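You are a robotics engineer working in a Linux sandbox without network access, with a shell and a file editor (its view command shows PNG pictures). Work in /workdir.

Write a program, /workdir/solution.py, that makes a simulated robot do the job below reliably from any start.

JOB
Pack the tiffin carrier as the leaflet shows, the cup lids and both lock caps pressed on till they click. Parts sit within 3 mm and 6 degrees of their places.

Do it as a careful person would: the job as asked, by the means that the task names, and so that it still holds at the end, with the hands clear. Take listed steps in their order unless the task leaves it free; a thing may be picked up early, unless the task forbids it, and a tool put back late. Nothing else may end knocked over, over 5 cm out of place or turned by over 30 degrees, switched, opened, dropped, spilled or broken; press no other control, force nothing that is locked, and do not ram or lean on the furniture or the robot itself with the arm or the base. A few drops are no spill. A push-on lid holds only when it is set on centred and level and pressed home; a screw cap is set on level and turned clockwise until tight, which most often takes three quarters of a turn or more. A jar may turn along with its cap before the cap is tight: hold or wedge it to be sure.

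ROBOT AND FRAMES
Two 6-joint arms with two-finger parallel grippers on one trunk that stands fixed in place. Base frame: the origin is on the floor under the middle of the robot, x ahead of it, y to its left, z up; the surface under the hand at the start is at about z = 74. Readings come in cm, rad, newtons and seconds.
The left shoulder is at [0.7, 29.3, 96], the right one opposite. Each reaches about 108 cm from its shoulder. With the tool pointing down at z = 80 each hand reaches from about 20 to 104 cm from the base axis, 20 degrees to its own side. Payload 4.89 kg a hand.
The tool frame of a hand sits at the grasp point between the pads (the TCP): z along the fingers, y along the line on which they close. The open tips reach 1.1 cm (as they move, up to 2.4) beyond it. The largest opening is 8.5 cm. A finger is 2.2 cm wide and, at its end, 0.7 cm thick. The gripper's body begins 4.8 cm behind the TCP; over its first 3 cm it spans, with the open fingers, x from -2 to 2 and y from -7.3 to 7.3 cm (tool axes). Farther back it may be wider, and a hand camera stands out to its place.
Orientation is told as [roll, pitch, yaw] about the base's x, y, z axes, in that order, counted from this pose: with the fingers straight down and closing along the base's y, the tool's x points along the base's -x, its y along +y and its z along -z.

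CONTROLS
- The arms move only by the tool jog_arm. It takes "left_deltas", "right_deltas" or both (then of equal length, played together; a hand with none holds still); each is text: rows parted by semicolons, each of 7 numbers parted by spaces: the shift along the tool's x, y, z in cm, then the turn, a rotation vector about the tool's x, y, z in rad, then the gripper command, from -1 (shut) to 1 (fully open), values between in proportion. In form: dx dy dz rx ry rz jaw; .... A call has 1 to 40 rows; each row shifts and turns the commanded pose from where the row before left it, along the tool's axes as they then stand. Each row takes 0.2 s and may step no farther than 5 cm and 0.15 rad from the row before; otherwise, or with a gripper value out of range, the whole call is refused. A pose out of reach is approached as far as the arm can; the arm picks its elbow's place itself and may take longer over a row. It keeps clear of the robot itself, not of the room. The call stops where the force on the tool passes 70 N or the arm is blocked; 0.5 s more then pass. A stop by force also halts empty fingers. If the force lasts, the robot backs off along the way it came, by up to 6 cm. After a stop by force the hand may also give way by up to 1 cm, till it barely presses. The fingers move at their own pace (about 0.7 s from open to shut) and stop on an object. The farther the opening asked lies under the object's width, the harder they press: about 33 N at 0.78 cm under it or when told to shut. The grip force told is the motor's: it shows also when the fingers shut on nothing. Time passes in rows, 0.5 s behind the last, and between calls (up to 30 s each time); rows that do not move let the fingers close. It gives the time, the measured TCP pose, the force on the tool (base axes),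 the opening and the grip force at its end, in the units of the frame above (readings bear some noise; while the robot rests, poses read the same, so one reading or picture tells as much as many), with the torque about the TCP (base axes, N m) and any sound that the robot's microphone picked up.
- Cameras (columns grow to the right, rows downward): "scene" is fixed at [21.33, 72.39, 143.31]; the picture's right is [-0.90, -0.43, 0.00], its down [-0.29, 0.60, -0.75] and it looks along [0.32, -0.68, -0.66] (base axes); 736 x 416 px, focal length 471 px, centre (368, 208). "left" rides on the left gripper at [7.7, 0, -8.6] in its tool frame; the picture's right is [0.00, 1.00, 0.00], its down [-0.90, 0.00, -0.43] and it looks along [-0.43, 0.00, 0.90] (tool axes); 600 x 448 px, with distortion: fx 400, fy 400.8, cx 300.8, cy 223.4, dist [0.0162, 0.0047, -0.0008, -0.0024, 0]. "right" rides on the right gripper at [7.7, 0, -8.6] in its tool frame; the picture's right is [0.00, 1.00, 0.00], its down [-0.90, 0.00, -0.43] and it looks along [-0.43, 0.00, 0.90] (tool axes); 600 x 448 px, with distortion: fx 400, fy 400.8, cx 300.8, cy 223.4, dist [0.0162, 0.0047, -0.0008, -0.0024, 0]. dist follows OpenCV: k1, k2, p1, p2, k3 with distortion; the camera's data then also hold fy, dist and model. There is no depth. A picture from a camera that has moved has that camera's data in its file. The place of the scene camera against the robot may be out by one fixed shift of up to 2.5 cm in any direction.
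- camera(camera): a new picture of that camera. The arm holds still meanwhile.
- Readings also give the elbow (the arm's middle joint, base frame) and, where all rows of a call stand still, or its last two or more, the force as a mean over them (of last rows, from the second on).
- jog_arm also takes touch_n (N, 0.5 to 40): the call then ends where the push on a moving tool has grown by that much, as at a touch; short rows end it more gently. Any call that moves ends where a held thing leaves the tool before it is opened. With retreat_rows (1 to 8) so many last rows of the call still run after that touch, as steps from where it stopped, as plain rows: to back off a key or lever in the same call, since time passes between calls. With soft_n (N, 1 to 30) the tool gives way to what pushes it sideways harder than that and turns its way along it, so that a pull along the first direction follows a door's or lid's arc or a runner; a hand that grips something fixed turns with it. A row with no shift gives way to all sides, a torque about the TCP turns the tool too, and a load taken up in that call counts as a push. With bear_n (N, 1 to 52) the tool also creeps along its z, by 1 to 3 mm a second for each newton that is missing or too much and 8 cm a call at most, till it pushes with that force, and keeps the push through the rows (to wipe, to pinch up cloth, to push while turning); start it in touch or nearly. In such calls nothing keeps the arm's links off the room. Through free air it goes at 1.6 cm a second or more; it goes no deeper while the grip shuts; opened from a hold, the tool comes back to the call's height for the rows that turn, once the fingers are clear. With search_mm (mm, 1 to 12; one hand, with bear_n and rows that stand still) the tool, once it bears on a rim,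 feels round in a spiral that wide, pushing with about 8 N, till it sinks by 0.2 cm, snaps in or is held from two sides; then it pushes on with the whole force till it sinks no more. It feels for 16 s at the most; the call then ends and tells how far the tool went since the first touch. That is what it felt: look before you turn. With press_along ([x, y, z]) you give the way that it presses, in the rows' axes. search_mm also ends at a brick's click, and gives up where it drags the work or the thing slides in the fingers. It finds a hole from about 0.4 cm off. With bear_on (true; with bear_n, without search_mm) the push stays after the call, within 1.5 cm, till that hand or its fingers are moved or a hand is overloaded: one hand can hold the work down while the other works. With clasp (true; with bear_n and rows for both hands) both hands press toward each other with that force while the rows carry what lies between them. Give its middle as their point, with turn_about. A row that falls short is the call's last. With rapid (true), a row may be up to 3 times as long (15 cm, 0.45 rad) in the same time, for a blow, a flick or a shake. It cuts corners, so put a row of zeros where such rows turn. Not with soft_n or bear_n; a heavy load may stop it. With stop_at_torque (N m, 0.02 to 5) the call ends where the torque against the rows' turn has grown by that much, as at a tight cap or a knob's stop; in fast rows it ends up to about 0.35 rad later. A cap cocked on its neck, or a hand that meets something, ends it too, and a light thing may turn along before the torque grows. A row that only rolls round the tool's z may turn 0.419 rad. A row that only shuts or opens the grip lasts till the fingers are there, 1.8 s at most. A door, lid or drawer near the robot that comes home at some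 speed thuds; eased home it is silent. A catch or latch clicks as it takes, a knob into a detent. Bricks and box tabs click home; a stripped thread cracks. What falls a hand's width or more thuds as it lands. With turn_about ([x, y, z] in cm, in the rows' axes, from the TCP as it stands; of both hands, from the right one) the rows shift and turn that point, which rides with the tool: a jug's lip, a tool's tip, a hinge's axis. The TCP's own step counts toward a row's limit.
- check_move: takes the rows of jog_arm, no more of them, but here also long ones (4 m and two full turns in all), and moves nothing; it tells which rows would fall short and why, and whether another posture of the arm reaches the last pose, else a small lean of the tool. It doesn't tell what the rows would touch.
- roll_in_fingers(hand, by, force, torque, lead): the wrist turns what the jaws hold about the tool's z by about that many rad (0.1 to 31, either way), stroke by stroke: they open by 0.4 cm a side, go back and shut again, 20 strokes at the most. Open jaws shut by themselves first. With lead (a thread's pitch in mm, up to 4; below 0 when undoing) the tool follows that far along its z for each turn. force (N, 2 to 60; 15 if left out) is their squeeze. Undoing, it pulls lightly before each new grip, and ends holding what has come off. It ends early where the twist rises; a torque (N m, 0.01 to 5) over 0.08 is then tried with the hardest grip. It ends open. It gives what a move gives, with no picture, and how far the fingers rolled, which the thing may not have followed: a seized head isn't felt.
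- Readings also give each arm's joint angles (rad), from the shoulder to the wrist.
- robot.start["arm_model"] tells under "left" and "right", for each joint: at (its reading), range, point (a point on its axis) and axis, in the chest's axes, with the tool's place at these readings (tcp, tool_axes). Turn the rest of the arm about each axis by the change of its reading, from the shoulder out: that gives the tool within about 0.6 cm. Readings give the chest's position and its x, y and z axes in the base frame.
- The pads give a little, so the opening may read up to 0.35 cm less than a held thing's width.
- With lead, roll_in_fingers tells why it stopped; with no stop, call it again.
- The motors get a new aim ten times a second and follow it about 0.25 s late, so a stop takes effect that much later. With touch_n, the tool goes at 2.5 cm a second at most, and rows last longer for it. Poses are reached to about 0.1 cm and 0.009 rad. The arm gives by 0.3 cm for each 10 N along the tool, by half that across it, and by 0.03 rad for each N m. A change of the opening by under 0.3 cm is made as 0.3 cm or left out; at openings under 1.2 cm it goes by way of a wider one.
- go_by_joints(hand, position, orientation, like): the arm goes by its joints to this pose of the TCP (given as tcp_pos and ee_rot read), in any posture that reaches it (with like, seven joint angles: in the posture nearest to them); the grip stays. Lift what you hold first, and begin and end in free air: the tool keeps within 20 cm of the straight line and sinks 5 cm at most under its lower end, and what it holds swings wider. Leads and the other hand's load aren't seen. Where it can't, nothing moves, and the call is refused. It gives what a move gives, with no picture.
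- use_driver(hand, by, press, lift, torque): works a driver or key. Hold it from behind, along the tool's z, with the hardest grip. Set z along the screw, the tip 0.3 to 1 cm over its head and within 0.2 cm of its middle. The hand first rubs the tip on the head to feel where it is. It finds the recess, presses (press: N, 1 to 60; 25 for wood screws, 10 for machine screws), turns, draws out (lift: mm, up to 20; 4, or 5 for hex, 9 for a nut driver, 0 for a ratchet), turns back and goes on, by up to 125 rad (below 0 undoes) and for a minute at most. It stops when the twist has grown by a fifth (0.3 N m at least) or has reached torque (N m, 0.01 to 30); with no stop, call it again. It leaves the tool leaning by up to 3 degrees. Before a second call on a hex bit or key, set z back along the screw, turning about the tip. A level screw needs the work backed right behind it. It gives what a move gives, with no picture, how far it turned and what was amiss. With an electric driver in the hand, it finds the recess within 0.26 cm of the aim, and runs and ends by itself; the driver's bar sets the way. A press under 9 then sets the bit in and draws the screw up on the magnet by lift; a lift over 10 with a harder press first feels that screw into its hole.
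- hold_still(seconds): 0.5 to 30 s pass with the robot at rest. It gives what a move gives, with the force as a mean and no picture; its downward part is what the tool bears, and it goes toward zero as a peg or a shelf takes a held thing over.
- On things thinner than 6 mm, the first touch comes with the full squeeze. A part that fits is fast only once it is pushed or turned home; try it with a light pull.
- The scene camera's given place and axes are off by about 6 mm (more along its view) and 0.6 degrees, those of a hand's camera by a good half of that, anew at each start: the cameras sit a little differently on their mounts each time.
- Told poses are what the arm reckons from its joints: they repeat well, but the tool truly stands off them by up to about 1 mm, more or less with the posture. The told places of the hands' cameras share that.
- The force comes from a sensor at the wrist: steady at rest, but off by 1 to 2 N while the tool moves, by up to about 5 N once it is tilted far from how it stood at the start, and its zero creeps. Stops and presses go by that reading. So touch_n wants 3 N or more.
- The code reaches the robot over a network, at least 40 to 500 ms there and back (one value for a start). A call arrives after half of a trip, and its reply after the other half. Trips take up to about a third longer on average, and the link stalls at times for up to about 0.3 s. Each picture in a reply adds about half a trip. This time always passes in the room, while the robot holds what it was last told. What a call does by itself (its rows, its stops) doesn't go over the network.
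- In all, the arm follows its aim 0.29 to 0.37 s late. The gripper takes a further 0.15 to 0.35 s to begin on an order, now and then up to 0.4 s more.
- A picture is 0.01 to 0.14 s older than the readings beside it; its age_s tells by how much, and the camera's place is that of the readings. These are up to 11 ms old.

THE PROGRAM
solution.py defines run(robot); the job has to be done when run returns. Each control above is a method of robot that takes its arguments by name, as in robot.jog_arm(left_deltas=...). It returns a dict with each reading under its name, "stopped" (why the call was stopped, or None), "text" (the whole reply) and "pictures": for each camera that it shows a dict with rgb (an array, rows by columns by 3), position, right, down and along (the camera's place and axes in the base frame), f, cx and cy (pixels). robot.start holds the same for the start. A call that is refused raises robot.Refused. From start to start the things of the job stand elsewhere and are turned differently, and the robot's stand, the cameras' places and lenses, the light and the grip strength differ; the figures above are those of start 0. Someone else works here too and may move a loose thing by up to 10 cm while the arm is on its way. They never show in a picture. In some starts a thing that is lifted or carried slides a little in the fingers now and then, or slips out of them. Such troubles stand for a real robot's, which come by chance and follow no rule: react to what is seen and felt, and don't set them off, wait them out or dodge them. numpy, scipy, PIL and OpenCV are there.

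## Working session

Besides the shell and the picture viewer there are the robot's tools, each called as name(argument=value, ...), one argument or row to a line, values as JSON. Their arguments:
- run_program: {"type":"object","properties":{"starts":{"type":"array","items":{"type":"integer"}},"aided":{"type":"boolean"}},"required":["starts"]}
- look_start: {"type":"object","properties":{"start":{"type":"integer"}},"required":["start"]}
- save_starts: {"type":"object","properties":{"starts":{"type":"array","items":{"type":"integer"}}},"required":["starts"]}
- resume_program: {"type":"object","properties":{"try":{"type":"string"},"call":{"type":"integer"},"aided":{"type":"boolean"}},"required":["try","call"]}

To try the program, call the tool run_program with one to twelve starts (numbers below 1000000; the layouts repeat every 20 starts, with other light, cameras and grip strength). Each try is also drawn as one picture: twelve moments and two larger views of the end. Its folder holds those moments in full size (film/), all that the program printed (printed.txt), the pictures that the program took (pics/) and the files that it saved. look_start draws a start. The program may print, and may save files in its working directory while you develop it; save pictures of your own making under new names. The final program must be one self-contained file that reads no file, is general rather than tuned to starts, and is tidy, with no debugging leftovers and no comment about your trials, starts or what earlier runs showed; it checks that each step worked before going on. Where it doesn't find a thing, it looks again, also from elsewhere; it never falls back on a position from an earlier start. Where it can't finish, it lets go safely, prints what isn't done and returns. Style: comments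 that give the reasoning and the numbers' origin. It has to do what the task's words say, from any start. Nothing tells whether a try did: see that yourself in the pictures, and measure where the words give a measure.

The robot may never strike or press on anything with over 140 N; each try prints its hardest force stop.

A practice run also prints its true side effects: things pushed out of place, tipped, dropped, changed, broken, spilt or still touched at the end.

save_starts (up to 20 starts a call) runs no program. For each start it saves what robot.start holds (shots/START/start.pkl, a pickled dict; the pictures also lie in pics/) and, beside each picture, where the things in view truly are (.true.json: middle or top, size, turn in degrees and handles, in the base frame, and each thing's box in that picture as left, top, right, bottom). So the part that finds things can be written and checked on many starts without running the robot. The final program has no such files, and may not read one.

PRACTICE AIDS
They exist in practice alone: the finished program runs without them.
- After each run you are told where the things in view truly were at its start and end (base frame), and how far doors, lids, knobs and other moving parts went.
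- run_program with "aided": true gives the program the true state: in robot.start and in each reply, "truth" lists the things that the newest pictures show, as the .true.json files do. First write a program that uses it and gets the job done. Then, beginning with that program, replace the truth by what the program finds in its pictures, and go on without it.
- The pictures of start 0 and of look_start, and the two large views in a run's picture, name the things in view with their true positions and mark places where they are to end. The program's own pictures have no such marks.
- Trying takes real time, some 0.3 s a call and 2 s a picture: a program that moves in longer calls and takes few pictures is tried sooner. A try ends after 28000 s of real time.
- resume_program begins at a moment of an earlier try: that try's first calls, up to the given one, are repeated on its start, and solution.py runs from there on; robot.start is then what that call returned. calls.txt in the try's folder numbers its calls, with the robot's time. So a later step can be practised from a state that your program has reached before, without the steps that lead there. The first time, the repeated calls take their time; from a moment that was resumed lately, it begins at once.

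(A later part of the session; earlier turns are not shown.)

run_program(
  starts=[200,201,202,203,204,205,206,207],
  aided=true,
)

```text
start 200: the program crashed; ended at 124 s after 51 calls; force stops 0; side effects: none; picture: runs/031_start200/film.png
truly, at the start (base frame, cm): tiffin frame middle [69.5, -9.5, 84.4], turned -90.0 degrees; green tiffin tier middle [75.8, 35.0, 77.6], turned -22.0 degrees; cream tiffin tier middle [73.5, 9.0, 77.6], turned 0.0 degrees; pink tiffin tier middle [73.5, -28.0, 77.6], turned 0.0 degrees; dhal cup middle [60.5, 30.0, 76.5], turned -90.0 degrees; dhal cup middle [60.5, 21.5, 76.5], turned -90.0 degrees; roti parcel middle [57.5, 7.3, 76.6], turned 105.0 degrees; roti parcel middle [58.1, 43.8, 75.6], turned -123.0 degrees; vadai fritter middle [47.4, -25.7, 75.1], turned -90.0 degrees; vadai fritter middle [48.3, -41.0, 75.6], turned 12.0 degrees; vadai fritter middle [54.8, -25.1, 76.1], turned 36.0 degrees; vadai fritter middle [56.0, -40.7, 76.1], turned 155.0 degrees; tiffin cover middle [74.5, -45.3, 76.6], turned -90.0 degrees; tiffin handle middle [54.5, -9.5, 78.8], turned -90.0 degrees; orange cup lid middle [53.3, 30.0, 75.8], turned -90.0 degrees; orange cup lid middle [53.3, 21.0, 75.8], turned -90.0 degrees
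truly, at the end (base frame, cm): tiffin frame middle [69.5, -9.5, 84.4], turned -90.0 degrees; green tiffin tier middle [75.8, 35.0, 77.6], turned -22.0 degrees; cream tiffin tier middle [73.5, 9.0, 77.6], turned 0.0 degrees; pink tiffin tier middle [73.5, -28.0, 77.6], turned 0.0 degrees; dhal cup middle [60.5, 30.0, 76.5], turned -90.0 degrees; dhal cup middle [60.5, 21.5, 76.5], turned -90.0 degrees; roti parcel middle [57.5, 7.3, 76.6], turned 105.0 degrees; vadai fritter middle [47.4, -25.7, 75.1], turned -90.0 degrees; vadai fritter middle [48.3, -41.0, 75.6], turned 12.0 degrees; vadai fritter middle [54.8, -25.1, 76.1], turned 36.0 degrees; vadai fritter middle [56.0, -40.7, 76.1], turned 155.0 degrees; tiffin cover middle [74.5, -45.3, 76.6], turned -90.0 degrees; tiffin handle middle [54.5, -9.5, 78.8], turned -90.0 degrees; orange cup lid middle [53.3, 30.0, 75.8], turned -90.0 degrees; orange cup lid middle [53.3, 21.0, 75.8], turned -90.0 degrees; brass lock cap middle [60.8, -52.5, 75.8], turned 117.0 degrees
Traceback (most recent call last):
  File "solution.py", line 1945, in run
    try: _run(Proxy(robot))
         ~~~~^^^^^^^^^^^^^^
  File "solution.py", line 1878, in run
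    packer.fill(*to_do[0])
    ~~~~~~~~~~~^^^^^^^^^^^
  File "solution.py", line 1856, in fill
    if self.attempt(kind, seat):
       ~~~~~~~~~~~~^^^^^^^^^^^^
  File "solution.py", line 1918, in g
    x=before(self,*a,**k) if before else None
      ~~~~~~^^^^^^^^^^^^^
  File "solution.py", line 1926, in <lambda>
    wrap(Packer,'attempt',lambda s,k,seat: log('ATTEMPT',k.name,seat[:3,3]))
                                           ~~~^^^^^^^^^^^^^^^^^^^^^^^^^^^^^
  File "solution.py", line 1890, in log
    def log(*a): print(f"[{STATE['n']} {STATE['t']:.0f}s]",*a,file=LOGF,flush=True)
                 ~~~~~^^^^^^^^^^^^^^^^^^^^^^^^^^^^^^^^^^^^^^^^^^^^^^^^^^^^^^^^^^^^^
TypeError: print() got an unexpected keyword argument 'file'

During handling of the above exception, another exception occurred:

Traceback (most recent call last):
  File "solution.py", line 1947, in run
    b=STATE['b'];pickle.dump(dict(rec=REC,board=b.board.pose,leaflet=[l.pose for l in b.leaflet]),open('rec.pkl','wb'));log('real',round(time.time()-t0))
                                                                                                                        ~~~^^^^^^^^^^^^^^^^^^^^^^^^^^^^^^
  File "solution.py", line 1890, in log
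    def log(*a): print(f"[{STATE['n']} {STATE['t']:.0f}s]",*a,file=LOGF,flush=True)
                 ~~~~~^^^^^^^^^^^^^^^^^^^^^^^^^^^^^^^^^^^^^^^^^^^^^^^^^^^^^^^^^^^^^
TypeError: print() got an unexpected keyword argument 'file'

start 201: the program crashed; ended at 142 s after 51 calls; force stops 0; side effects: none; picture: runs/031_start201/film.png
truly, at the start (base frame, cm): tiffin frame middle [69.5, -4.5, 84.4], turned -90.0 degrees; green tiffin tier middle [80.8, 37.7, 77.6], turned -51.0 degrees; cream tiffin tier middle [72.2, 15.2, 77.6], turned 96.0 degrees; pink tiffin tier middle [73.5, -23.0, 77.6], turned 0.0 degrees; dhal cup middle [57.7, 38.9, 76.5], turned -170.0 degrees; dhal cup middle [52.8, 10.5, 76.5], turned 168.0 degrees; roti parcel middle [52.3, 21.7, 76.6], turned -180.0 degrees; roti parcel middle [60.7, 14.0, 76.6], turned -90.0 degrees; vadai fritter middle [56.3, -45.7, 76.1], turned -61.0 degrees; vadai fritter middle [58.7, -30.0, 76.1], turned -88.0 degrees; vadai fritter middle [60.2, -20.5, 76.1], turned -90.0 degrees; vadai fritter middle [82.5, -11.3, 76.1], turned -109.0 degrees; tiffin cover middle [74.5, -40.3, 76.6], turned -90.0 degrees; tiffin handle middle [54.5, -4.5, 78.8], turned -90.0 degrees; orange cup lid middle [49.3, 38.2, 75.4], turned -41.0 degrees; orange cup lid middle [52.9, 28.6, 75.8], turned 83.0 degrees
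truly, at the end (base frame, cm): tiffin frame middle [69.5, -4.5, 84.4], turned -90.0 degrees; green tiffin tier middle [80.8, 37.7, 77.6], turned -51.0 degrees; cream tiffin tier middle [72.2, 15.2, 77.6], turned 96.0 degrees; pink tiffin tier middle [73.5, -23.0, 77.6], turned 0.0 degrees; dhal cup middle [57.7, 38.9, 76.5], turned -170.0 degrees; dhal cup middle [52.8, 10.5, 76.5], turned 168.0 degrees; roti parcel middle [52.3, 21.7, 76.6], turned -180.0 degrees; roti parcel middle [60.7, 14.0, 76.6], turned -90.0 degrees; vadai fritter middle [56.3, -45.7, 76.1], turned -61.0 degrees; vadai fritter middle [58.7, -30.0, 76.1], turned -88.0 degrees; vadai fritter middle [60.2, -20.5, 76.1], turned -90.0 degrees; vadai fritter middle [82.5, -11.3, 76.1], turned -109.0 degrees; tiffin cover middle [74.5, -40.3, 76.6], turned -90.0 degrees; tiffin handle middle [54.5, -4.5, 78.8], turned -90.0 degrees; orange cup lid middle [49.3, 38.2, 75.4], turned -41.0 degrees; orange cup lid middle [52.9, 28.6, 75.8], turned 83.0 degrees
Traceback (most recent call last):
  File "solution.py", line 1945, in run
    try: _run(Proxy(robot))
         ~~~~^^^^^^^^^^^^^^
  File "solution.py", line 1878, in run
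    packer.fill(*to_do[0])
    ~~~~~~~~~~~^^^^^^^^^^^
  File "solution.py", line 1856, in fill
    if self.attempt(kind, seat):
       ~~~~~~~~~~~~^^^^^^^^^^^^
  File "solution.py", line 1918, in g
    x=before(self,*a,**k) if before else None
      ~~~~~~^^^^^^^^^^^^^
  File "solution.py", line 1926, in <lambda>
    wrap(Packer,'attempt',lambda s,k,seat: log('ATTEMPT',k.name,seat[:3,3]))
                                           ~~~^^^^^^^^^^^^^^^^^^^^^^^^^^^^^
  File "solution.py", line 1890, in log
    def log(*a): print(f"[{STATE['n']} {STATE['t']:.0f}s]",*a,file=LOGF,flush=True)
                 ~~~~~^^^^^^^^^^^^^^^^^^^^^^^^^^^^^^^^^^^^^^^^^^^^^^^^^^^^^^^^^^^^^
TypeError: print() got an unexpected keyword argument 'file'

During handling of the above exception, another exception occurred:

Traceback (most recent call last):
  File "solution.py", line 1947, in run
    b=STATE['b'];pickle.dump(dict(rec=REC,board=b.board.pose,leaflet=[l.pose for l in b.leaflet]),open('rec.pkl','wb'));log('real',round(time.time()-t0))
                                                                                                                        ~~~^^^^^^^^^^^^^^^^^^^^^^^^^^^^^^
  File "solution.py", line 1890, in log
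    def log(*a): print(f"[{STATE['n']} {STATE['t']:.0f}s]",*a,file=LOGF,flush=True)
                 ~~~~~^^^^^^^^^^^^^^^^^^^^^^^^^^^^^^^^^^^^^^^^^^^^^^^^^^^^^^^^^^^^^
TypeError: print() got an unexpected keyword argument 'file'

start 202: the program crashed; ended at 144 s after 52 calls; force stops 0; side effects: none; picture: runs/031_start202/film.png
truly, at the start (base frame, cm): tiffin frame middle [82.5, -7.8, 84.4], turned 173.0 degrees; green tiffin tier middle [90.2, 35.2, 77.5], turned -89.0 degrees; cream tiffin tier middle [88.5, 9.0, 77.6], turned 0.0 degrees; pink tiffin tier middle [88.5, -28.0, 77.6], turned 0.0 degrees; dhal cup middle [76.6, 33.3, 76.5], turned 26.0 degrees; dhal cup middle [77.2, 21.0, 76.5], turned 116.0 degrees; roti parcel middle [66.7, 6.0, 76.6], turned 57.0 degrees; roti parcel middle [75.7, 9.0, 76.6], turned -90.0 degrees; vadai fritter middle [68.0, -25.5, 76.1], turned -90.0 degrees; vadai fritter middle [73.9, -25.8, 76.1], turned 89.0 degrees; vadai fritter middle [96.7, -48.2, 76.1], turned -55.0 degrees; vadai fritter middle [67.9, -49.5, 76.1], turned 77.0 degrees; tiffin cover middle [84.7, -44.4, 76.6], turned 90.0 degrees; tiffin handle middle [69.5, -9.5, 78.8], turned -90.0 degrees; orange cup lid middle [64.3, 39.3, 74.8], turned 166.0 degrees; orange cup lid middle [68.0, 24.0, 75.8], turned 170.0 degrees
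truly, at the end (base frame, cm): tiffin frame middle [82.5, -7.8, 84.4], turned 173.0 degrees; green tiffin tier middle [90.2, 35.2, 77.5], turned -89.0 degrees; cream tiffin tier middle [88.5, 9.0, 77.6], turned 0.0 degrees; pink tiffin tier middle [88.5, -28.0, 77.6], turned 0.0 degrees; dhal cup middle [76.6, 33.3, 76.5], turned 26.0 degrees; dhal cup middle [77.2, 21.0, 76.5], turned 116.0 degrees; roti parcel middle [66.7, 6.0, 76.6], turned 57.0 degrees; roti parcel middle [75.7, 9.0, 76.6], turned -90.0 degrees; vadai fritter middle [68.0, -25.5, 76.1], turned -90.0 degrees; vadai fritter middle [73.9, -25.8, 76.1], turned 89.0 degrees; vadai fritter middle [96.7, -48.2, 76.1], turned -55.0 degrees; vadai fritter middle [67.9, -49.5, 76.1], turned 77.0 degrees; tiffin cover middle [84.7, -44.4, 76.6], turned 90.0 degrees; tiffin handle middle [69.5, -9.5, 78.8], turned -90.0 degrees; orange cup lid middle [64.3, 39.3, 74.8], turned 166.0 degrees; orange cup lid middle [68.0, 24.0, 75.8], turned 170.0 degrees
Traceback (most recent call last):
  File "solution.py", line 1945, in run
    try: _run(Proxy(robot))
         ~~~~^^^^^^^^^^^^^^
  File "solution.py", line 1878, in run
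    packer.fill(*to_do[0])
    ~~~~~~~~~~~^^^^^^^^^^^
  File "solution.py", line 1856, in fill
    if self.attempt(kind, seat):
       ~~~~~~~~~~~~^^^^^^^^^^^^
  File "solution.py", line 1918, in g
    x=before(self,*a,**k) if before else None
      ~~~~~~^^^^^^^^^^^^^
  File "solution.py", line 1926, in <lambda>
    wrap(Packer,'attempt',lambda s,k,seat: log('ATTEMPT',k.name,seat[:3,3]))
                                           ~~~^^^^^^^^^^^^^^^^^^^^^^^^^^^^^
  File "solution.py", line 1890, in log
    def log(*a): print(f"[{STATE['n']} {STATE['t']:.0f}s]",*a,file=LOGF,flush=True)
                 ~~~~~^^^^^^^^^^^^^^^^^^^^^^^^^^^^^^^^^^^^^^^^^^^^^^^^^^^^^^^^^^^^^
TypeError: print() got an unexpected keyword argument 'file'

During handling of the above exception, another exception occurred:

Traceback (most recent call last):
  File "solution.py", line 1947, in run
    b=STATE['b'];pickle.dump(dict(rec=REC,board=b.board.pose,leaflet=[l.pose for l in b.leaflet]),open('rec.pkl','wb'));log('real',round(time.time()-t0))
                                                                                                                        ~~~^^^^^^^^^^^^^^^^^^^^^^^^^^^^^^
  File "solution.py", line 1890, in log
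    def log(*a): print(f"[{STATE['n']} {STATE['t']:.0f}s]",*a,file=LOGF,flush=True)
                 ~~~~~^^^^^^^^^^^^^^^^^^^^^^^^^^^^^^^^^^^^^^^^^^^^^^^^^^^^^^^^^^^^^
TypeError: print() got an unexpected keyword argument 'file'

start 203: the program crashed; ended at 135 s after 51 calls; force stops 0; side effects: none; picture: runs/031_start203/film.png
truly, at the start (base frame, cm): tiffin frame middle [82.7, -12.4, 84.4], turned -10.0 degrees; green tiffin tier middle [83.5, 26.0, 77.6], turned 0.0 degrees; cream tiffin tier middle [83.5, 9.0, 77.6], turned 0.0 degrees; pink tiffin tier middle [84.8, -29.7, 77.6], turned 178.0 degrees; dhal cup middle [79.8, 40.8, 75.5], turned -54.0 degrees; dhal cup middle [70.5, 21.5, 76.5], turned -90.0 degrees; roti parcel middle [60.0, 10.8, 76.6], turned -54.0 degrees; roti parcel middle [69.8, 7.4, 76.6], turned 79.0 degrees; vadai fritter middle [62.1, -43.9, 76.1], turned -31.0 degrees; vadai fritter middle [61.5, -51.5, 76.1], turned 105.0 degrees; vadai fritter middle [70.2, -25.5, 76.1], turned -90.0 degrees; vadai fritter middle [73.4, -41.5, 76.1], turned -154.0 degrees; tiffin cover middle [84.5, -45.3, 76.6], turned -90.0 degrees; tiffin handle middle [64.5, -9.5, 78.8], turned -90.0 degrees; orange cup lid middle [63.3, 30.0, 75.8], turned -90.0 degrees; orange cup lid middle [63.3, 21.0, 75.8], turned -90.0 degrees
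truly, at the end (base frame, cm): tiffin frame middle [82.7, -12.4, 84.4], turned -10.0 degrees; green tiffin tier middle [83.5, 26.0, 77.6], turned 0.0 degrees; cream tiffin tier middle [83.5, 9.0, 77.6], turned 0.0 degrees; pink tiffin tier middle [84.8, -29.7, 77.6], turned 178.0 degrees; dhal cup middle [79.8, 40.8, 75.5], turned -54.0 degrees; dhal cup middle [70.5, 21.5, 76.5], turned -90.0 degrees; roti parcel middle [60.0, 10.8, 76.6], turned -54.0 degrees; roti parcel middle [69.8, 7.4, 76.6], turned 79.0 degrees; vadai fritter middle [62.1, -43.9, 76.1], turned -31.0 degrees; vadai fritter middle [61.5, -51.5, 76.1], turned 105.0 degrees; vadai fritter middle [70.2, -25.5, 76.1], turned -90.0 degrees; vadai fritter middle [73.4, -41.5, 76.1], turned -154.0 degrees; tiffin cover middle [84.5, -45.3, 76.6], turned -90.0 degrees; tiffin handle middle [64.5, -9.5, 78.8], turned -90.0 degrees; orange cup lid middle [63.3, 30.0, 75.8], turned -90.0 degrees; orange cup lid middle [63.3, 21.0, 75.8], turned -90.0 degrees
Traceback (most recent call last):
  File "solution.py", line 1945, in run
    try: _run(Proxy(robot))
         ~~~~^^^^^^^^^^^^^^
  File "solution.py", line 1878, in run
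    packer.fill(*to_do[0])
    ~~~~~~~~~~~^^^^^^^^^^^
  File "solution.py", line 1856, in fill
    if self.attempt(kind, seat):
       ~~~~~~~~~~~~^^^^^^^^^^^^
  File "solution.py", line 1918, in g
    x=before(self,*a,**k) if before else None
      ~~~~~~^^^^^^^^^^^^^
  File "solution.py", line 1926, in <lambda>
    wrap(Packer,'attempt',lambda s,k,seat: log('ATTEMPT',k.name,seat[:3,3]))
                                           ~~~^^^^^^^^^^^^^^^^^^^^^^^^^^^^^
  File "solution.py", line 1890, in log
    def log(*a): print(f"[{STATE['n']} {STATE['t']:.0f}s]",*a,file=LOGF,flush=True)
                 ~~~~~^^^^^^^^^^^^^^^^^^^^^^^^^^^^^^^^^^^^^^^^^^^^^^^^^^^^^^^^^^^^^
TypeError: print() got an unexpected keyword argument 'file'

During handling of the above exception, another exception occurred:

Traceback (most recent call last):
  File "solution.py", line 1947, in run
    b=STATE['b'];pickle.dump(dict(rec=REC,board=b.board.pose,leaflet=[l.pose for l in b.leaflet]),open('rec.pkl','wb'));log('real',round(time.time()-t0))
                                                                                                                        ~~~^^^^^^^^^^^^^^^^^^^^^^^^^^^^^^
  File "solution.py", line 1890, in log
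    def log(*a): print(f"[{STATE['n']} {STATE['t']:.0f}s]",*a,file=LOGF,flush=True)
                 ~~~~~^^^^^^^^^^^^^^^^^^^^^^^^^^^^^^^^^^^^^^^^^^^^^^^^^^^^^^^^^^^^^
TypeError: print() got an unexpected keyword argument 'file'

start 204: the program crashed; ended at 134 s after 51 calls; force stops 0; side effects: none; picture: runs/031_start204/film.png
truly, at the start (base frame, cm): tiffin frame middle [77.5, -6.1, 84.4], turned -10.0 degrees; green tiffin tier middle [86.5, 33.4, 77.6], turned 140.0 degrees; cream tiffin tier middle [83.5, 14.0, 77.6], turned 0.0 degrees; pink tiffin tier middle [83.5, -23.0, 77.6], turned 0.0 degrees; dhal cup middle [70.5, 35.0, 76.5], turned -90.0 degrees; dhal cup middle [69.9, 47.1, 75.5], turned 106.0 degrees; roti parcel middle [64.0, 17.1, 76.6], turned 83.0 degrees; roti parcel middle [70.7, 14.0, 76.6], turned -90.0 degrees; vadai fritter middle [58.5, -2.0, 75.7], turned -136.0 degrees; vadai fritter middle [57.4, -40.2, 75.1], turned 92.0 degrees; vadai fritter middle [60.5, -20.7, 76.1], turned -113.0 degrees; vadai fritter middle [58.4, -30.2, 75.7], turned -71.0 degrees; tiffin cover middle [84.5, -40.3, 76.6], turned -90.0 degrees; tiffin handle middle [64.5, -4.5, 78.8], turned -90.0 degrees; orange cup lid middle [58.5, 34.4, 75.5], turned 177.0 degrees; orange cup lid middle [68.5, 27.9, 75.8], turned 176.0 degrees
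truly, at the end (base frame, cm): tiffin frame middle [77.5, -6.1, 84.4], turned -10.0 degrees; green tiffin tier middle [86.5, 33.4, 77.6], turned 140.0 degrees; cream tiffin tier middle [83.5, 14.0, 77.6], turned 0.0 degrees; pink tiffin tier middle [83.5, -23.0, 77.6], turned 0.0 degrees; dhal cup middle [70.5, 35.0, 76.5], turned -90.0 degrees; dhal cup middle [69.9, 47.1, 75.5], turned 106.0 degrees; roti parcel middle [64.0, 17.1, 76.6], turned 83.0 degrees; roti parcel middle [70.7, 14.0, 76.6], turned -90.0 degrees; vadai fritter middle [58.5, -2.0, 75.7], turned -136.0 degrees; vadai fritter middle [57.4, -40.2, 75.1], turned 92.0 degrees; vadai fritter middle [60.5, -20.7, 76.1], turned -113.0 degrees; vadai fritter middle [58.4, -30.2, 75.7], turned -71.0 degrees; tiffin cover middle [84.5, -40.3, 76.6], turned -90.0 degrees; tiffin handle middle [64.5, -4.5, 78.8], turned -90.0 degrees; orange cup lid middle [58.5, 34.4, 75.5], turned 177.0 degrees; orange cup lid middle [68.5, 27.9, 75.8], turned 176.0 degrees
Traceback (most recent call last):
  File "solution.py", line 1945, in run
    try: _run(Proxy(robot))
         ~~~~^^^^^^^^^^^^^^
  File "solution.py", line 1878, in run
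    packer.fill(*to_do[0])
    ~~~~~~~~~~~^^^^^^^^^^^
  File "solution.py", line 1856, in fill
    if self.attempt(kind, seat):
       ~~~~~~~~~~~~^^^^^^^^^^^^
  File "solution.py", line 1918, in g
    x=before(self,*a,**k) if before else None
      ~~~~~~^^^^^^^^^^^^^
  File "solution.py", line 1926, in <lambda>
    wrap(Packer,'attempt',lambda s,k,seat: log('ATTEMPT',k.name,seat[:3,3]))
                                           ~~~^^^^^^^^^^^^^^^^^^^^^^^^^^^^^
  File "solution.py", line 1890, in log
    def log(*a): print(f"[{STATE['n']} {STATE['t']:.0f}s]",*a,file=LOGF,flush=True)
                 ~~~~~^^^^^^^^^^^^^^^^^^^^^^^^^^^^^^^^^^^^^^^^^^^^^^^^^^^^^^^^^^^^^
TypeError: print() got an unexpected keyword argument 'file'

During handling of the above exception, another exception occurred:

Traceback (most recent call last):
  File "solution.py", line 1947, in run
    b=STATE['b'];pickle.dump(dict(rec=REC,board=b.board.pose,leaflet=[l.pose for l in b.leaflet]),open('rec.pkl','wb'));log('real',round(time.time()-t0))
                                                                                                                        ~~~^^^^^^^^^^^^^^^^^^^^^^^^^^^^^^
  File "solution.py", line 1890, in log
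    def log(*a): print(f"[{STATE['n']} {STATE['t']:.0f}s]",*a,file=LOGF,flush=True)
                 ~~~~~^^^^^^^^^^^^^^^^^^^^^^^^^^^^^^^^^^^^^^^^^^^^^^^^^^^^^^^^^^^^^
TypeError: print() got an unexpected keyword argument 'file'

start 205: the program crashed; ended at 126 s after 51 calls; force stops 0; side effects: none; picture: runs/031_start205/film.png
truly, at the start (base frame, cm): tiffin frame middle [70.0, 3.5, 84.4], turned -89.0 degrees; green tiffin tier middle [78.1, 45.7, 77.6], turned -85.0 degrees; cream tiffin tier middle [73.6, 22.1, 77.6], turned 1.0 degrees; pink tiffin tier middle [74.5, -14.9, 77.6], turned 1.0 degrees; dhal cup middle [48.2, 43.5, 76.3], turned -5.0 degrees; dhal cup middle [51.7, 21.0, 76.5], turned 141.0 degrees; roti parcel middle [48.8, 11.2, 76.3], turned 83.0 degrees; roti parcel middle [60.9, 23.1, 76.6], turned -92.0 degrees; vadai fritter middle [53.0, -14.1, 76.1], turned -162.0 degrees; vadai fritter middle [50.9, -28.8, 76.1], turned 103.0 degrees; vadai fritter middle [61.1, -12.8, 76.1], turned -89.0 degrees; vadai fritter middle [61.4, -25.1, 76.1], turned -73.0 degrees; tiffin cover middle [75.9, -32.2, 76.6], turned -89.0 degrees; tiffin handle middle [55.0, 3.1, 78.8], turned -89.0 degrees; orange cup lid middle [65.5, 34.6, 75.8], turned 93.0 degrees; orange cup lid middle [49.8, 31.6, 75.8], turned -168.0 degrees
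truly, at the end (base frame, cm): tiffin frame middle [70.0, 3.5, 84.4], turned -89.0 degrees; green tiffin tier middle [78.1, 45.7, 77.6], turned -85.0 degrees; cream tiffin tier middle [73.6, 22.1, 77.6], turned 1.0 degrees; pink tiffin tier middle [74.5, -14.9, 77.6], turned 1.0 degrees; dhal cup middle [48.2, 43.5, 76.3], turned -5.0 degrees; dhal cup middle [51.7, 21.0, 76.5], turned 141.0 degrees; roti parcel middle [48.8, 11.2, 76.3], turned 83.0 degrees; roti parcel middle [60.9, 23.1, 76.6], turned -92.0 degrees; vadai fritter middle [53.0, -14.1, 76.1], turned -162.0 degrees; vadai fritter middle [50.9, -28.8, 76.1], turned 103.0 degrees; vadai fritter middle [61.1, -12.8, 76.1], turned -89.0 degrees; vadai fritter middle [61.4, -25.1, 76.1], turned -73.0 degrees; tiffin cover middle [75.9, -32.2, 76.6], turned -89.0 degrees; tiffin handle middle [55.0, 3.1, 78.8], turned -89.0 degrees; orange cup lid middle [65.5, 34.6, 75.8], turned 93.0 degrees; orange cup lid middle [49.8, 31.6, 75.8], turned -168.0 degrees
Traceback (most recent call last):
  File "solution.py", line 1945, in run
    try: _run(Proxy(robot))
         ~~~~^^^^^^^^^^^^^^
  File "solution.py", line 1878, in run
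    packer.fill(*to_do[0])
    ~~~~~~~~~~~^^^^^^^^^^^
  File "solution.py", line 1856, in fill
    if self.attempt(kind, seat):
       ~~~~~~~~~~~~^^^^^^^^^^^^
  File "solution.py", line 1918, in g
    x=before(self,*a,**k) if before else None
      ~~~~~~^^^^^^^^^^^^^
  File "solution.py", line 1926, in <lambda>
    wrap(Packer,'attempt',lambda s,k,seat: log('ATTEMPT',k.name,seat[:3,3]))
                                           ~~~^^^^^^^^^^^^^^^^^^^^^^^^^^^^^
  File "solution.py", line 1890, in log
    def log(*a): print(f"[{STATE['n']} {STATE['t']:.0f}s]",*a,file=LOGF,flush=True)
                 ~~~~~^^^^^^^^^^^^^^^^^^^^^^^^^^^^^^^^^^^^^^^^^^^^^^^^^^^^^^^^^^^^^
TypeError: print() got an unexpected keyword argument 'file'

During handling of the above exception, another exception occurred:

Traceback (most recent call last):
  File "solution.py", line 1947, in run
    b=STATE['b'];pickle.dump(dict(rec=REC,board=b.board.pose,leaflet=[l.pose for l in b.leaflet]),open('rec.pkl','wb'));log('real',round(time.time()-t0))
                                                                                                                        ~~~^^^^^^^^^^^^^^^^^^^^^^^^^^^^^^
  File "solution.py", line 1890, in log
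    def log(*a): print(f"[{STATE['n']} {STATE['t']:.0f}s]",*a,file=LOGF,flush=True)
                 ~~~~~^^^^^^^^^^^^^^^^^^^^^^^^^^^^^^^^^^^^^^^^^^^^^^^^^^^^^^^^^^^^^
TypeError: print() got an unexpected keyword argument 'file'

start 206: the program crashed; ended at 134 s after 51 calls; force stops 0; side effects: none; picture: runs/031_start206/film.png
truly, at the start (base frame, cm): tiffin frame middle [79.5, 5.5, 84.4], turned -90.0 degrees; green tiffin tier middle [85.5, 43.6, 77.6], turned 53.0 degrees; cream tiffin tier middle [83.5, 24.0, 77.6], turned 0.0 degrees; pink tiffin tier middle [83.5, -13.0, 77.6], turned 0.0 degrees; dhal cup middle [63.4, 33.7, 76.5], turned 6.0 degrees; dhal cup middle [70.5, 36.5, 76.5], turned -90.0 degrees; roti parcel middle [63.5, 24.0, 76.6], turned -90.0 degrees; roti parcel middle [70.7, 24.0, 76.6], turned -90.0 degrees; vadai fritter middle [58.3, -23.2, 75.6], turned -86.0 degrees; vadai fritter middle [60.2, -33.2, 76.1], turned 160.0 degrees; vadai fritter middle [59.8, 6.3, 76.1], turned -96.0 degrees; vadai fritter middle [57.4, -4.3, 75.1], turned 37.0 degrees; tiffin cover middle [84.5, -30.3, 76.6], turned -90.0 degrees; tiffin handle middle [64.5, 5.5, 78.8], turned -90.0 degrees; orange cup lid middle [67.5, 48.4, 75.8], turned 85.0 degrees; orange cup lid middle [66.1, 58.1, 74.8], turned 83.0 degrees
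truly, at the end (base frame, cm): tiffin frame middle [79.5, 5.5, 84.4], turned -90.0 degrees; green tiffin tier middle [85.5, 43.6, 77.6], turned 53.0 degrees; cream tiffin tier middle [83.5, 24.0, 77.6], turned 0.0 degrees; pink tiffin tier middle [83.5, -13.0, 77.6], turned 0.0 degrees; dhal cup middle [63.4, 33.7, 76.5], turned 6.0 degrees; dhal cup middle [70.5, 36.5, 76.5], turned -90.0 degrees; roti parcel middle [63.5, 24.0, 76.6], turned -90.0 degrees; roti parcel middle [70.7, 24.0, 76.6], turned -90.0 degrees; vadai fritter middle [58.3, -23.2, 75.6], turned -86.0 degrees; vadai fritter middle [60.2, -33.2, 76.1], turned 160.0 degrees; vadai fritter middle [59.8, 6.3, 76.1], turned -96.0 degrees; vadai fritter middle [57.4, -4.3, 75.1], turned 37.0 degrees; tiffin cover middle [84.5, -30.3, 76.6], turned -90.0 degrees; tiffin handle middle [64.5, 5.5, 78.8], turned -90.0 degrees; orange cup lid middle [67.5, 48.4, 75.8], turned 85.0 degrees; orange cup lid middle [66.1, 58.1, 74.8], turned 83.0 degrees
Traceback (most recent call last):
  File "solution.py", line 1945, in run
    try: _run(Proxy(robot))
         ~~~~^^^^^^^^^^^^^^
  File "solution.py", line 1878, in run
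    packer.fill(*to_do[0])
    ~~~~~~~~~~~^^^^^^^^^^^
  File "solution.py", line 1856, in fill
    if self.attempt(kind, seat):
       ~~~~~~~~~~~~^^^^^^^^^^^^
  File "solution.py", line 1918, in g
    x=before(self,*a,**k) if before else None
      ~~~~~~^^^^^^^^^^^^^
  File "solution.py", line 1926, in <lambda>
    wrap(Packer,'attempt',lambda s,k,seat: log('ATTEMPT',k.name,seat[:3,3]))
                                           ~~~^^^^^^^^^^^^^^^^^^^^^^^^^^^^^
  File "solution.py", line 1890, in log
    def log(*a): print(f"[{STATE['n']} {STATE['t']:.0f}s]",*a,file=LOGF,flush=True)
                 ~~~~~^^^^^^^^^^^^^^^^^^^^^^^^^^^^^^^^^^^^^^^^^^^^^^^^^^^^^^^^^^^^^
TypeError: print() got an unexpected keyword argument 'file'

During handling of the above exception, another exception occurred:

Traceback (most recent call last):
  File "solution.py", line 1947, in run
    b=STATE['b'];pickle.dump(dict(rec=REC,board=b.board.pose,leaflet=[l.pose for l in b.leaflet]),open('rec.pkl','wb'));log('real',round(time.time()-t0))
                                                                                                                        ~~~^^^^^^^^^^^^^^^^^^^^^^^^^^^^^^
  File "solution.py", line 1890, in log
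    def log(*a): print(f"[{STATE['n']} {STATE['t']:.0f}s]",*a,file=LOGF,flush=True)
                 ~~~~~^^^^^^^^^^^^^^^^^^^^^^^^^^^^^^^^^^^^^^^^^^^^^^^^^^^^^^^^^^^^^
TypeError: print() got an unexpected keyword argument 'file'

start 207: the program crashed; ended at 149 s after 51 calls; force stops 0; side effects: none; picture: runs/031_start207/film.png
truly, at the start (base frame, cm): tiffin frame middle [75.1, -3.9, 84.4], turned -89.0 degrees; green tiffin tier middle [78.4, 31.7, 77.6], turned 1.0 degrees; cream tiffin tier middle [82.2, 16.0, 77.6], turned -3.0 degrees; pink tiffin tier middle [79.4, -22.3, 77.6], turned 1.0 degrees; dhal cup middle [65.3, 35.4, 76.5], turned -89.0 degrees; dhal cup middle [65.5, 26.9, 76.5], turned -89.0 degrees; roti parcel middle [55.7, 15.7, 76.6], turned 36.0 degrees; roti parcel middle [66.8, 16.8, 76.6], turned -138.0 degrees; vadai fritter middle [53.6, -1.6, 75.6], turned -64.0 degrees; vadai fritter middle [56.5, -32.6, 76.1], turned -84.0 degrees; vadai fritter middle [59.0, -24.2, 76.1], turned 171.0 degrees; vadai fritter middle [66.2, -27.5, 76.1], turned -89.0 degrees; tiffin cover middle [80.7, -39.6, 76.6], turned -89.0 degrees; tiffin handle middle [60.1, -4.2, 78.8], turned -89.0 degrees; orange cup lid middle [56.3, 41.0, 75.4], turned 161.0 degrees; orange cup lid middle [54.8, 25.8, 75.8], turned -66.0 degrees
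truly, at the end (base frame, cm): tiffin frame middle [75.1, -3.9, 84.4], turned -89.0 degrees; green tiffin tier middle [78.4, 31.7, 77.6], turned 1.0 degrees; cream tiffin tier middle [82.2, 16.0, 77.6], turned -3.0 degrees; pink tiffin tier middle [79.4, -22.3, 77.6], turned 1.0 degrees; dhal cup middle [65.3, 35.4, 76.5], turned -89.0 degrees; dhal cup middle [65.5, 26.9, 76.5], turned -89.0 degrees; roti parcel middle [55.7, 15.7, 76.6], turned 36.0 degrees; roti parcel middle [66.8, 16.8, 76.6], turned -138.0 degrees; vadai fritter middle [53.6, -1.6, 75.6], turned -64.0 degrees; vadai fritter middle [56.5, -32.6, 76.1], turned -84.0 degrees; vadai fritter middle [59.0, -24.2, 76.1], turned 171.0 degrees; vadai fritter middle [66.2, -27.5, 76.1], turned -89.0 degrees; tiffin cover middle [80.7, -39.6, 76.6], turned -89.0 degrees; tiffin handle middle [60.1, -4.2, 78.8], turned -89.0 degrees; orange cup lid middle [56.3, 41.0, 75.4], turned 161.0 degrees; orange cup lid middle [54.8, 25.8, 75.8], turned -66.0 degrees
Traceback (most recent call last):
  File "solution.py", line 1945, in run
    try: _run(Proxy(robot))
         ~~~~^^^^^^^^^^^^^^
  File "solution.py", line 1878, in run
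    packer.fill(*to_do[0])
    ~~~~~~~~~~~^^^^^^^^^^^
  File "solution.py", line 1856, in fill
    if self.attempt(kind, seat):
       ~~~~~~~~~~~~^^^^^^^^^^^^
  File "solution.py", line 1918, in g
    x=before(self,*a,**k) if before else None
      ~~~~~~^^^^^^^^^^^^^
  File "solution.py", line 1926, in <lambda>
    wrap(Packer,'attempt',lambda s,k,seat: log('ATTEMPT',k.name,seat[:3,3]))
                                           ~~~^^^^^^^^^^^^^^^^^^^^^^^^^^^^^
  File "solution.py", line 1890, in log
    def log(*a): print(f"[{STATE['n']} {STATE['t']:.0f}s]",*a,file=LOGF,flush=True)
                 ~~~~~^^^^^^^^^^^^^^^^^^^^^^^^^^^^^^^^^^^^^^^^^^^^^^^^^^^^^^^^^^^^^
TypeError: print() got an unexpected keyword argument 'file'

During handling of the above exception, another exception occurred:

Traceback (most recent call last):
  File "solution.py", line 1947, in run
    b=STATE['b'];pickle.dump(dict(rec=REC,board=b.board.pose,leaflet=[l.pose for l in b.leaflet]),open('rec.pkl','wb'));log('real',round(time.time()-t0))
                                                                                                                        ~~~^^^^^^^^^^^^^^^^^^^^^^^^^^^^^^
  File "solution.py", line 1890, in log
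    def log(*a): print(f"[{STATE['n']} {STATE['t']:.0f}s]",*a,file=LOGF,flush=True)
                 ~~~~~^^^^^^^^^^^^^^^^^^^^^^^^^^^^^^^^^^^^^^^^^^^^^^^^^^^^^^^^^^^^^
TypeError: print() got an unexpected keyword argument 'file'
```

```bash
cd /workdir; cat dev/slips.py; echo ------; cat dev/trace.py; cat mk.sh; wc -l src/*
```

```text
# ---- injected drops (after trace.py)
PROB={'dhal cup':.55,'cup lid':.55,'roti parcel':.45,'vadai':.15,'green tier':.3,'cream tier':.3,'pink tier':.3,'cover':.5,'handle':.6,'lock cap':.25}
INJ=dict(rng=None,seen=set(),rows=None,over=False)
_pick2=Packer.pick
def pick2(self,plan):
    INJ['rows']=None;INJ['over']=False;_pick2(self,plan)
    rng=INJ['rng']=INJ['rng'] or np.random.default_rng(int(abs(self.arms[0].mount[0,3])*1e7+abs(self.arms[1].correction[0,3])*1e7)%1000000)
    key=len(self.packed)
    if key not in INJ['seen']:
        INJ['seen'].add(key)
        if rng.random()<PROB[plan.part.kind.name]:
            if rng.random()<.45: INJ['over']=True
            else: INJ['rows']=rng.uniform(.15,1)
Packer.pick=pick2
_follow=Arm.follow
def follow(self,tools,**o):
    if self.load and not o and len(tools)>6 and (INJ['rows'] is not None or INJ['over']):
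        k=len(tools)-2 if INJ['over'] else max(1,int(INJ['rows']*len(tools)));INJ['rows']=None;INJ['over']=False
        _follow(self,tools[:k]);kind=self.load.kind;load=self.load;self.load=None;self.grip(self.width+1.2);self.load=load
        log('=== DROP',kind.name,'at',moved(self.aim@self.hold,kind.middle),'from frame',moved(inverse(STATE['b'].frame.pose),moved(self.aim@self.hold,kind.middle)))
        raise Slipped(f'(test) {kind.name} dropped')
    return _follow(self,tools,**o)
Arm.follow=follow
_print=print
def print(*a):
    if not str(a[0]).startswith('Trying'): _print(str(a[0])[:70])
------


# ---- dev tail
import pickle,time,traceback
np.set_printoptions(suppress=True,precision=2,linewidth=200)
REC=[];LOGF=open('log.txt','w');STATE=dict(n=0,t=0,truth=[])
def log(*a): print(f"[{STATE['n']} {STATE['t']:.0f}s]",*a,file=LOGF,flush=True)
class Proxy:
    def __init__(s,r): s._r=r;s.start=r.start;s.Refused=r.Refused
    def __getattr__(s,name):
        f=getattr(s._r,name)
        def g(**k):
            STATE['n']+=1;r=f(**k);STATE['t']=r.get('t',STATE['t'])
            if name=='camera': STATE['truth']=r.get('truth') or [];STATE['cam']=STATE['n']
            side='left' if 'left_deltas' in k else 'right'
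            if r.get('stopped') or r.get('heard') or 'bear_n' in k: log('   jog',{a:b for a,b in k.items() if a in('touch_n','bear_n')},str(r.get('stopped'))[:90],r.get('heard'),'tcp',r.get(side+'_tcp_pos'),'F',r.get(side+'_contact_force'),'w',r.get(side+'_gripper_width'))
            return r
        return g
TN={'frame':'frame','green tier':'green','cream tier':'cream','pink tier':'pink','dhal cup':'dhal','cup lid':'lid','roti parcel':'roti','vadai':'vadai','cover':'cover','handle':'handle','lock cap':'cap'}
def terr(kind,P):
    m=moved(P,kind.middle) if kind is not FRAME else moved(P,(0,0,9.45));c=[t for t in STATE['truth'] if TN[kind.name] in t['name']]
    if not c: return ''
    t=min(c,key=lambda t:length(m-t['centre']));return f"err{m-t['centre']} tilt {tilt_of(P):.0f}/{t['tilt']}"+(f" dyaw {(yaw_of(P)-t['yaw']+45)%90-45:.1f}" if kind.spin==180 else '')
def vec(T): v=untwist(T);return f"{v[:3]}{np.round(np.degrees(v[3:]),1)}"
_shoot=Arm.shoot
def shoot(self):
    s=_shoot(self);b=STATE['b']
    REC.append(dict(n=STATE['cam'],side=self.side,told=s.told,mount=self.mount.copy(),correction=self.correction,width=self.reading('gripper_width'),load=self.load and self.load.kind.name,hold=self.hold,truth=STATE['truth'],
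      parts=[(p.kind.name,p.pose,p.seat) for p in b.parts],packed=[b.parts.index(p) for p in b.packed],where=[f.name for f in traceback.extract_stack()][-6:-1]))
    return s
Arm.shoot=shoot
def wrap(cls,name,before=None,after=None):
    f=getattr(cls,name)
    def g(self,*a,**k):
        x=before(self,*a,**k) if before else None
        try: r=f(self,*a,**k)
        except Setback as e: log('  !',name,e);raise
        if after: after(self,r,x,*a,**k)
        return r
    setattr(cls,name,g)
_agree=agreement
def agreement(m,within=1.5): STATE['score']=_agree(m,within);STATE['share']=sum(len(x.points) for x in m);return STATE['score']
wrap(Packer,'attempt',lambda s,k,seat: log('ATTEMPT',k.name,seat[:3,3]))
wrap(Packer,'carry',lambda s,p: log(' carry',p.arm.side,f'cost {p.cost:.1f} g{p.grasp.cost:.1f} pick {p.pick.cost:.1f}/{p.pick.opening:.2f} put {p.put.cost:.1f}/{p.put.opening:.2f} lean {angle_between(p.pick.tool[:3,2],(0,0,-1)):.0f},{angle_between(p.put.tool[:3,2],(0,0,-1)):.0f}','to',(p.put.tool@inverse(p.grasp.tool))[:3,3]))
wrap(Packer,'pick',None,lambda s,r,x,p: log('  picked w',p.arm.reading('gripper_width'),'gf',p.arm.reading('gripper_force')))
wrap(Packer,'check_hold',lambda s,a:a.hold,lambda s,r,x,a: log('  hold',vec(pose(position=-(x@shift(*a.load.kind.middle))[:3,3])@a.hold@inverse(x)@pose(position=(x@shift(*a.load.kind.middle))[:3,3])),'sc %.2f'%_agree([Match(Shot0(r),a.load.kind,r.tool@a.hold,3)]),'was',terr(a.load.kind,r.tool@x),'now',terr(a.load.kind,r.tool@a.hold)))
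def Shot0(s):
    import copy;c=copy.copy(s);c.load=None;return c
wrap(Packer,'fit_carrier',lambda s,*a:s.frame.pose,lambda s,r,x,*a: log('  carrier','sc %.2f n %d'%(STATE['score'],STATE['share']),'d',s.frame.pose[:3,3]-x[:3,3],'%.1f'%(yaw_of(s.frame.pose)-yaw_of(x)),terr(FRAME,s.frame.pose)))
wrap(Packer,'measure',None,lambda s,r,x,p,shots: log('  measure',p.kind.name,None if r is None else f'{moved(r,p.kind.middle)} sc {_agree([Match(q,p.kind,r,3) for q in shots]):.2f} tilt {tilt_of(r):.0f} '+terr(p.kind,r)))
wrap(Packer,'sits',None,lambda s,r,x,p,seat: log('  sits',r,moved(inverse(s.frame.pose),p.middle)-moved(seat,p.kind.middle)))
wrap(Arm,'feel_to',None,lambda s,r,x,*a: r and log('   left %.2f'%r))
wrap(Packer,'search',lambda s,k,*a: s.missing(k) and log(' search',k.name))
wrap(Arm,'holds',None,lambda s,r,x,k: (k.soft or not r) and log('   holds',r,'asked %.2f'%s.opening,s.reading('gripper_width'),s.reading('gripper_force')))
for _n in('press','unload','put_down','find_carrier','plan_relay'): wrap(Packer,_n,lambda s,*a,_n=_n: log(' ',_n))
_init=Packer.__init__
def init(self,robot): STATE['b']=self;_init(self,robot)
Packer.__init__=init
_run=run
def run(robot):
    t0=time.time()
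    try: _run(Proxy(robot))
    finally:
        b=STATE['b'];pickle.dump(dict(rec=REC,board=b.board.pose,leaflet=[l.pose for l in b.leaflet]),open('rec.pkl','wb'));log('real',round(time.time()-t0))
#!/bin/sh
cd /workdir; cat src/*.py $1 > solution.py; python -c "compile(open('solution.py').read(),'s','exec')"; python -m pyflakes solution.py 2>/dev/null | head
   10 src/00_head.py
   89 src/10_geometry.py
  440 src/20_parts.py
  293 src/30_vision.py
  195 src/40_arm.py
  127 src/50_room.py
  321 src/60_bench.py
  408 src/70_job.py
 1883 total
```

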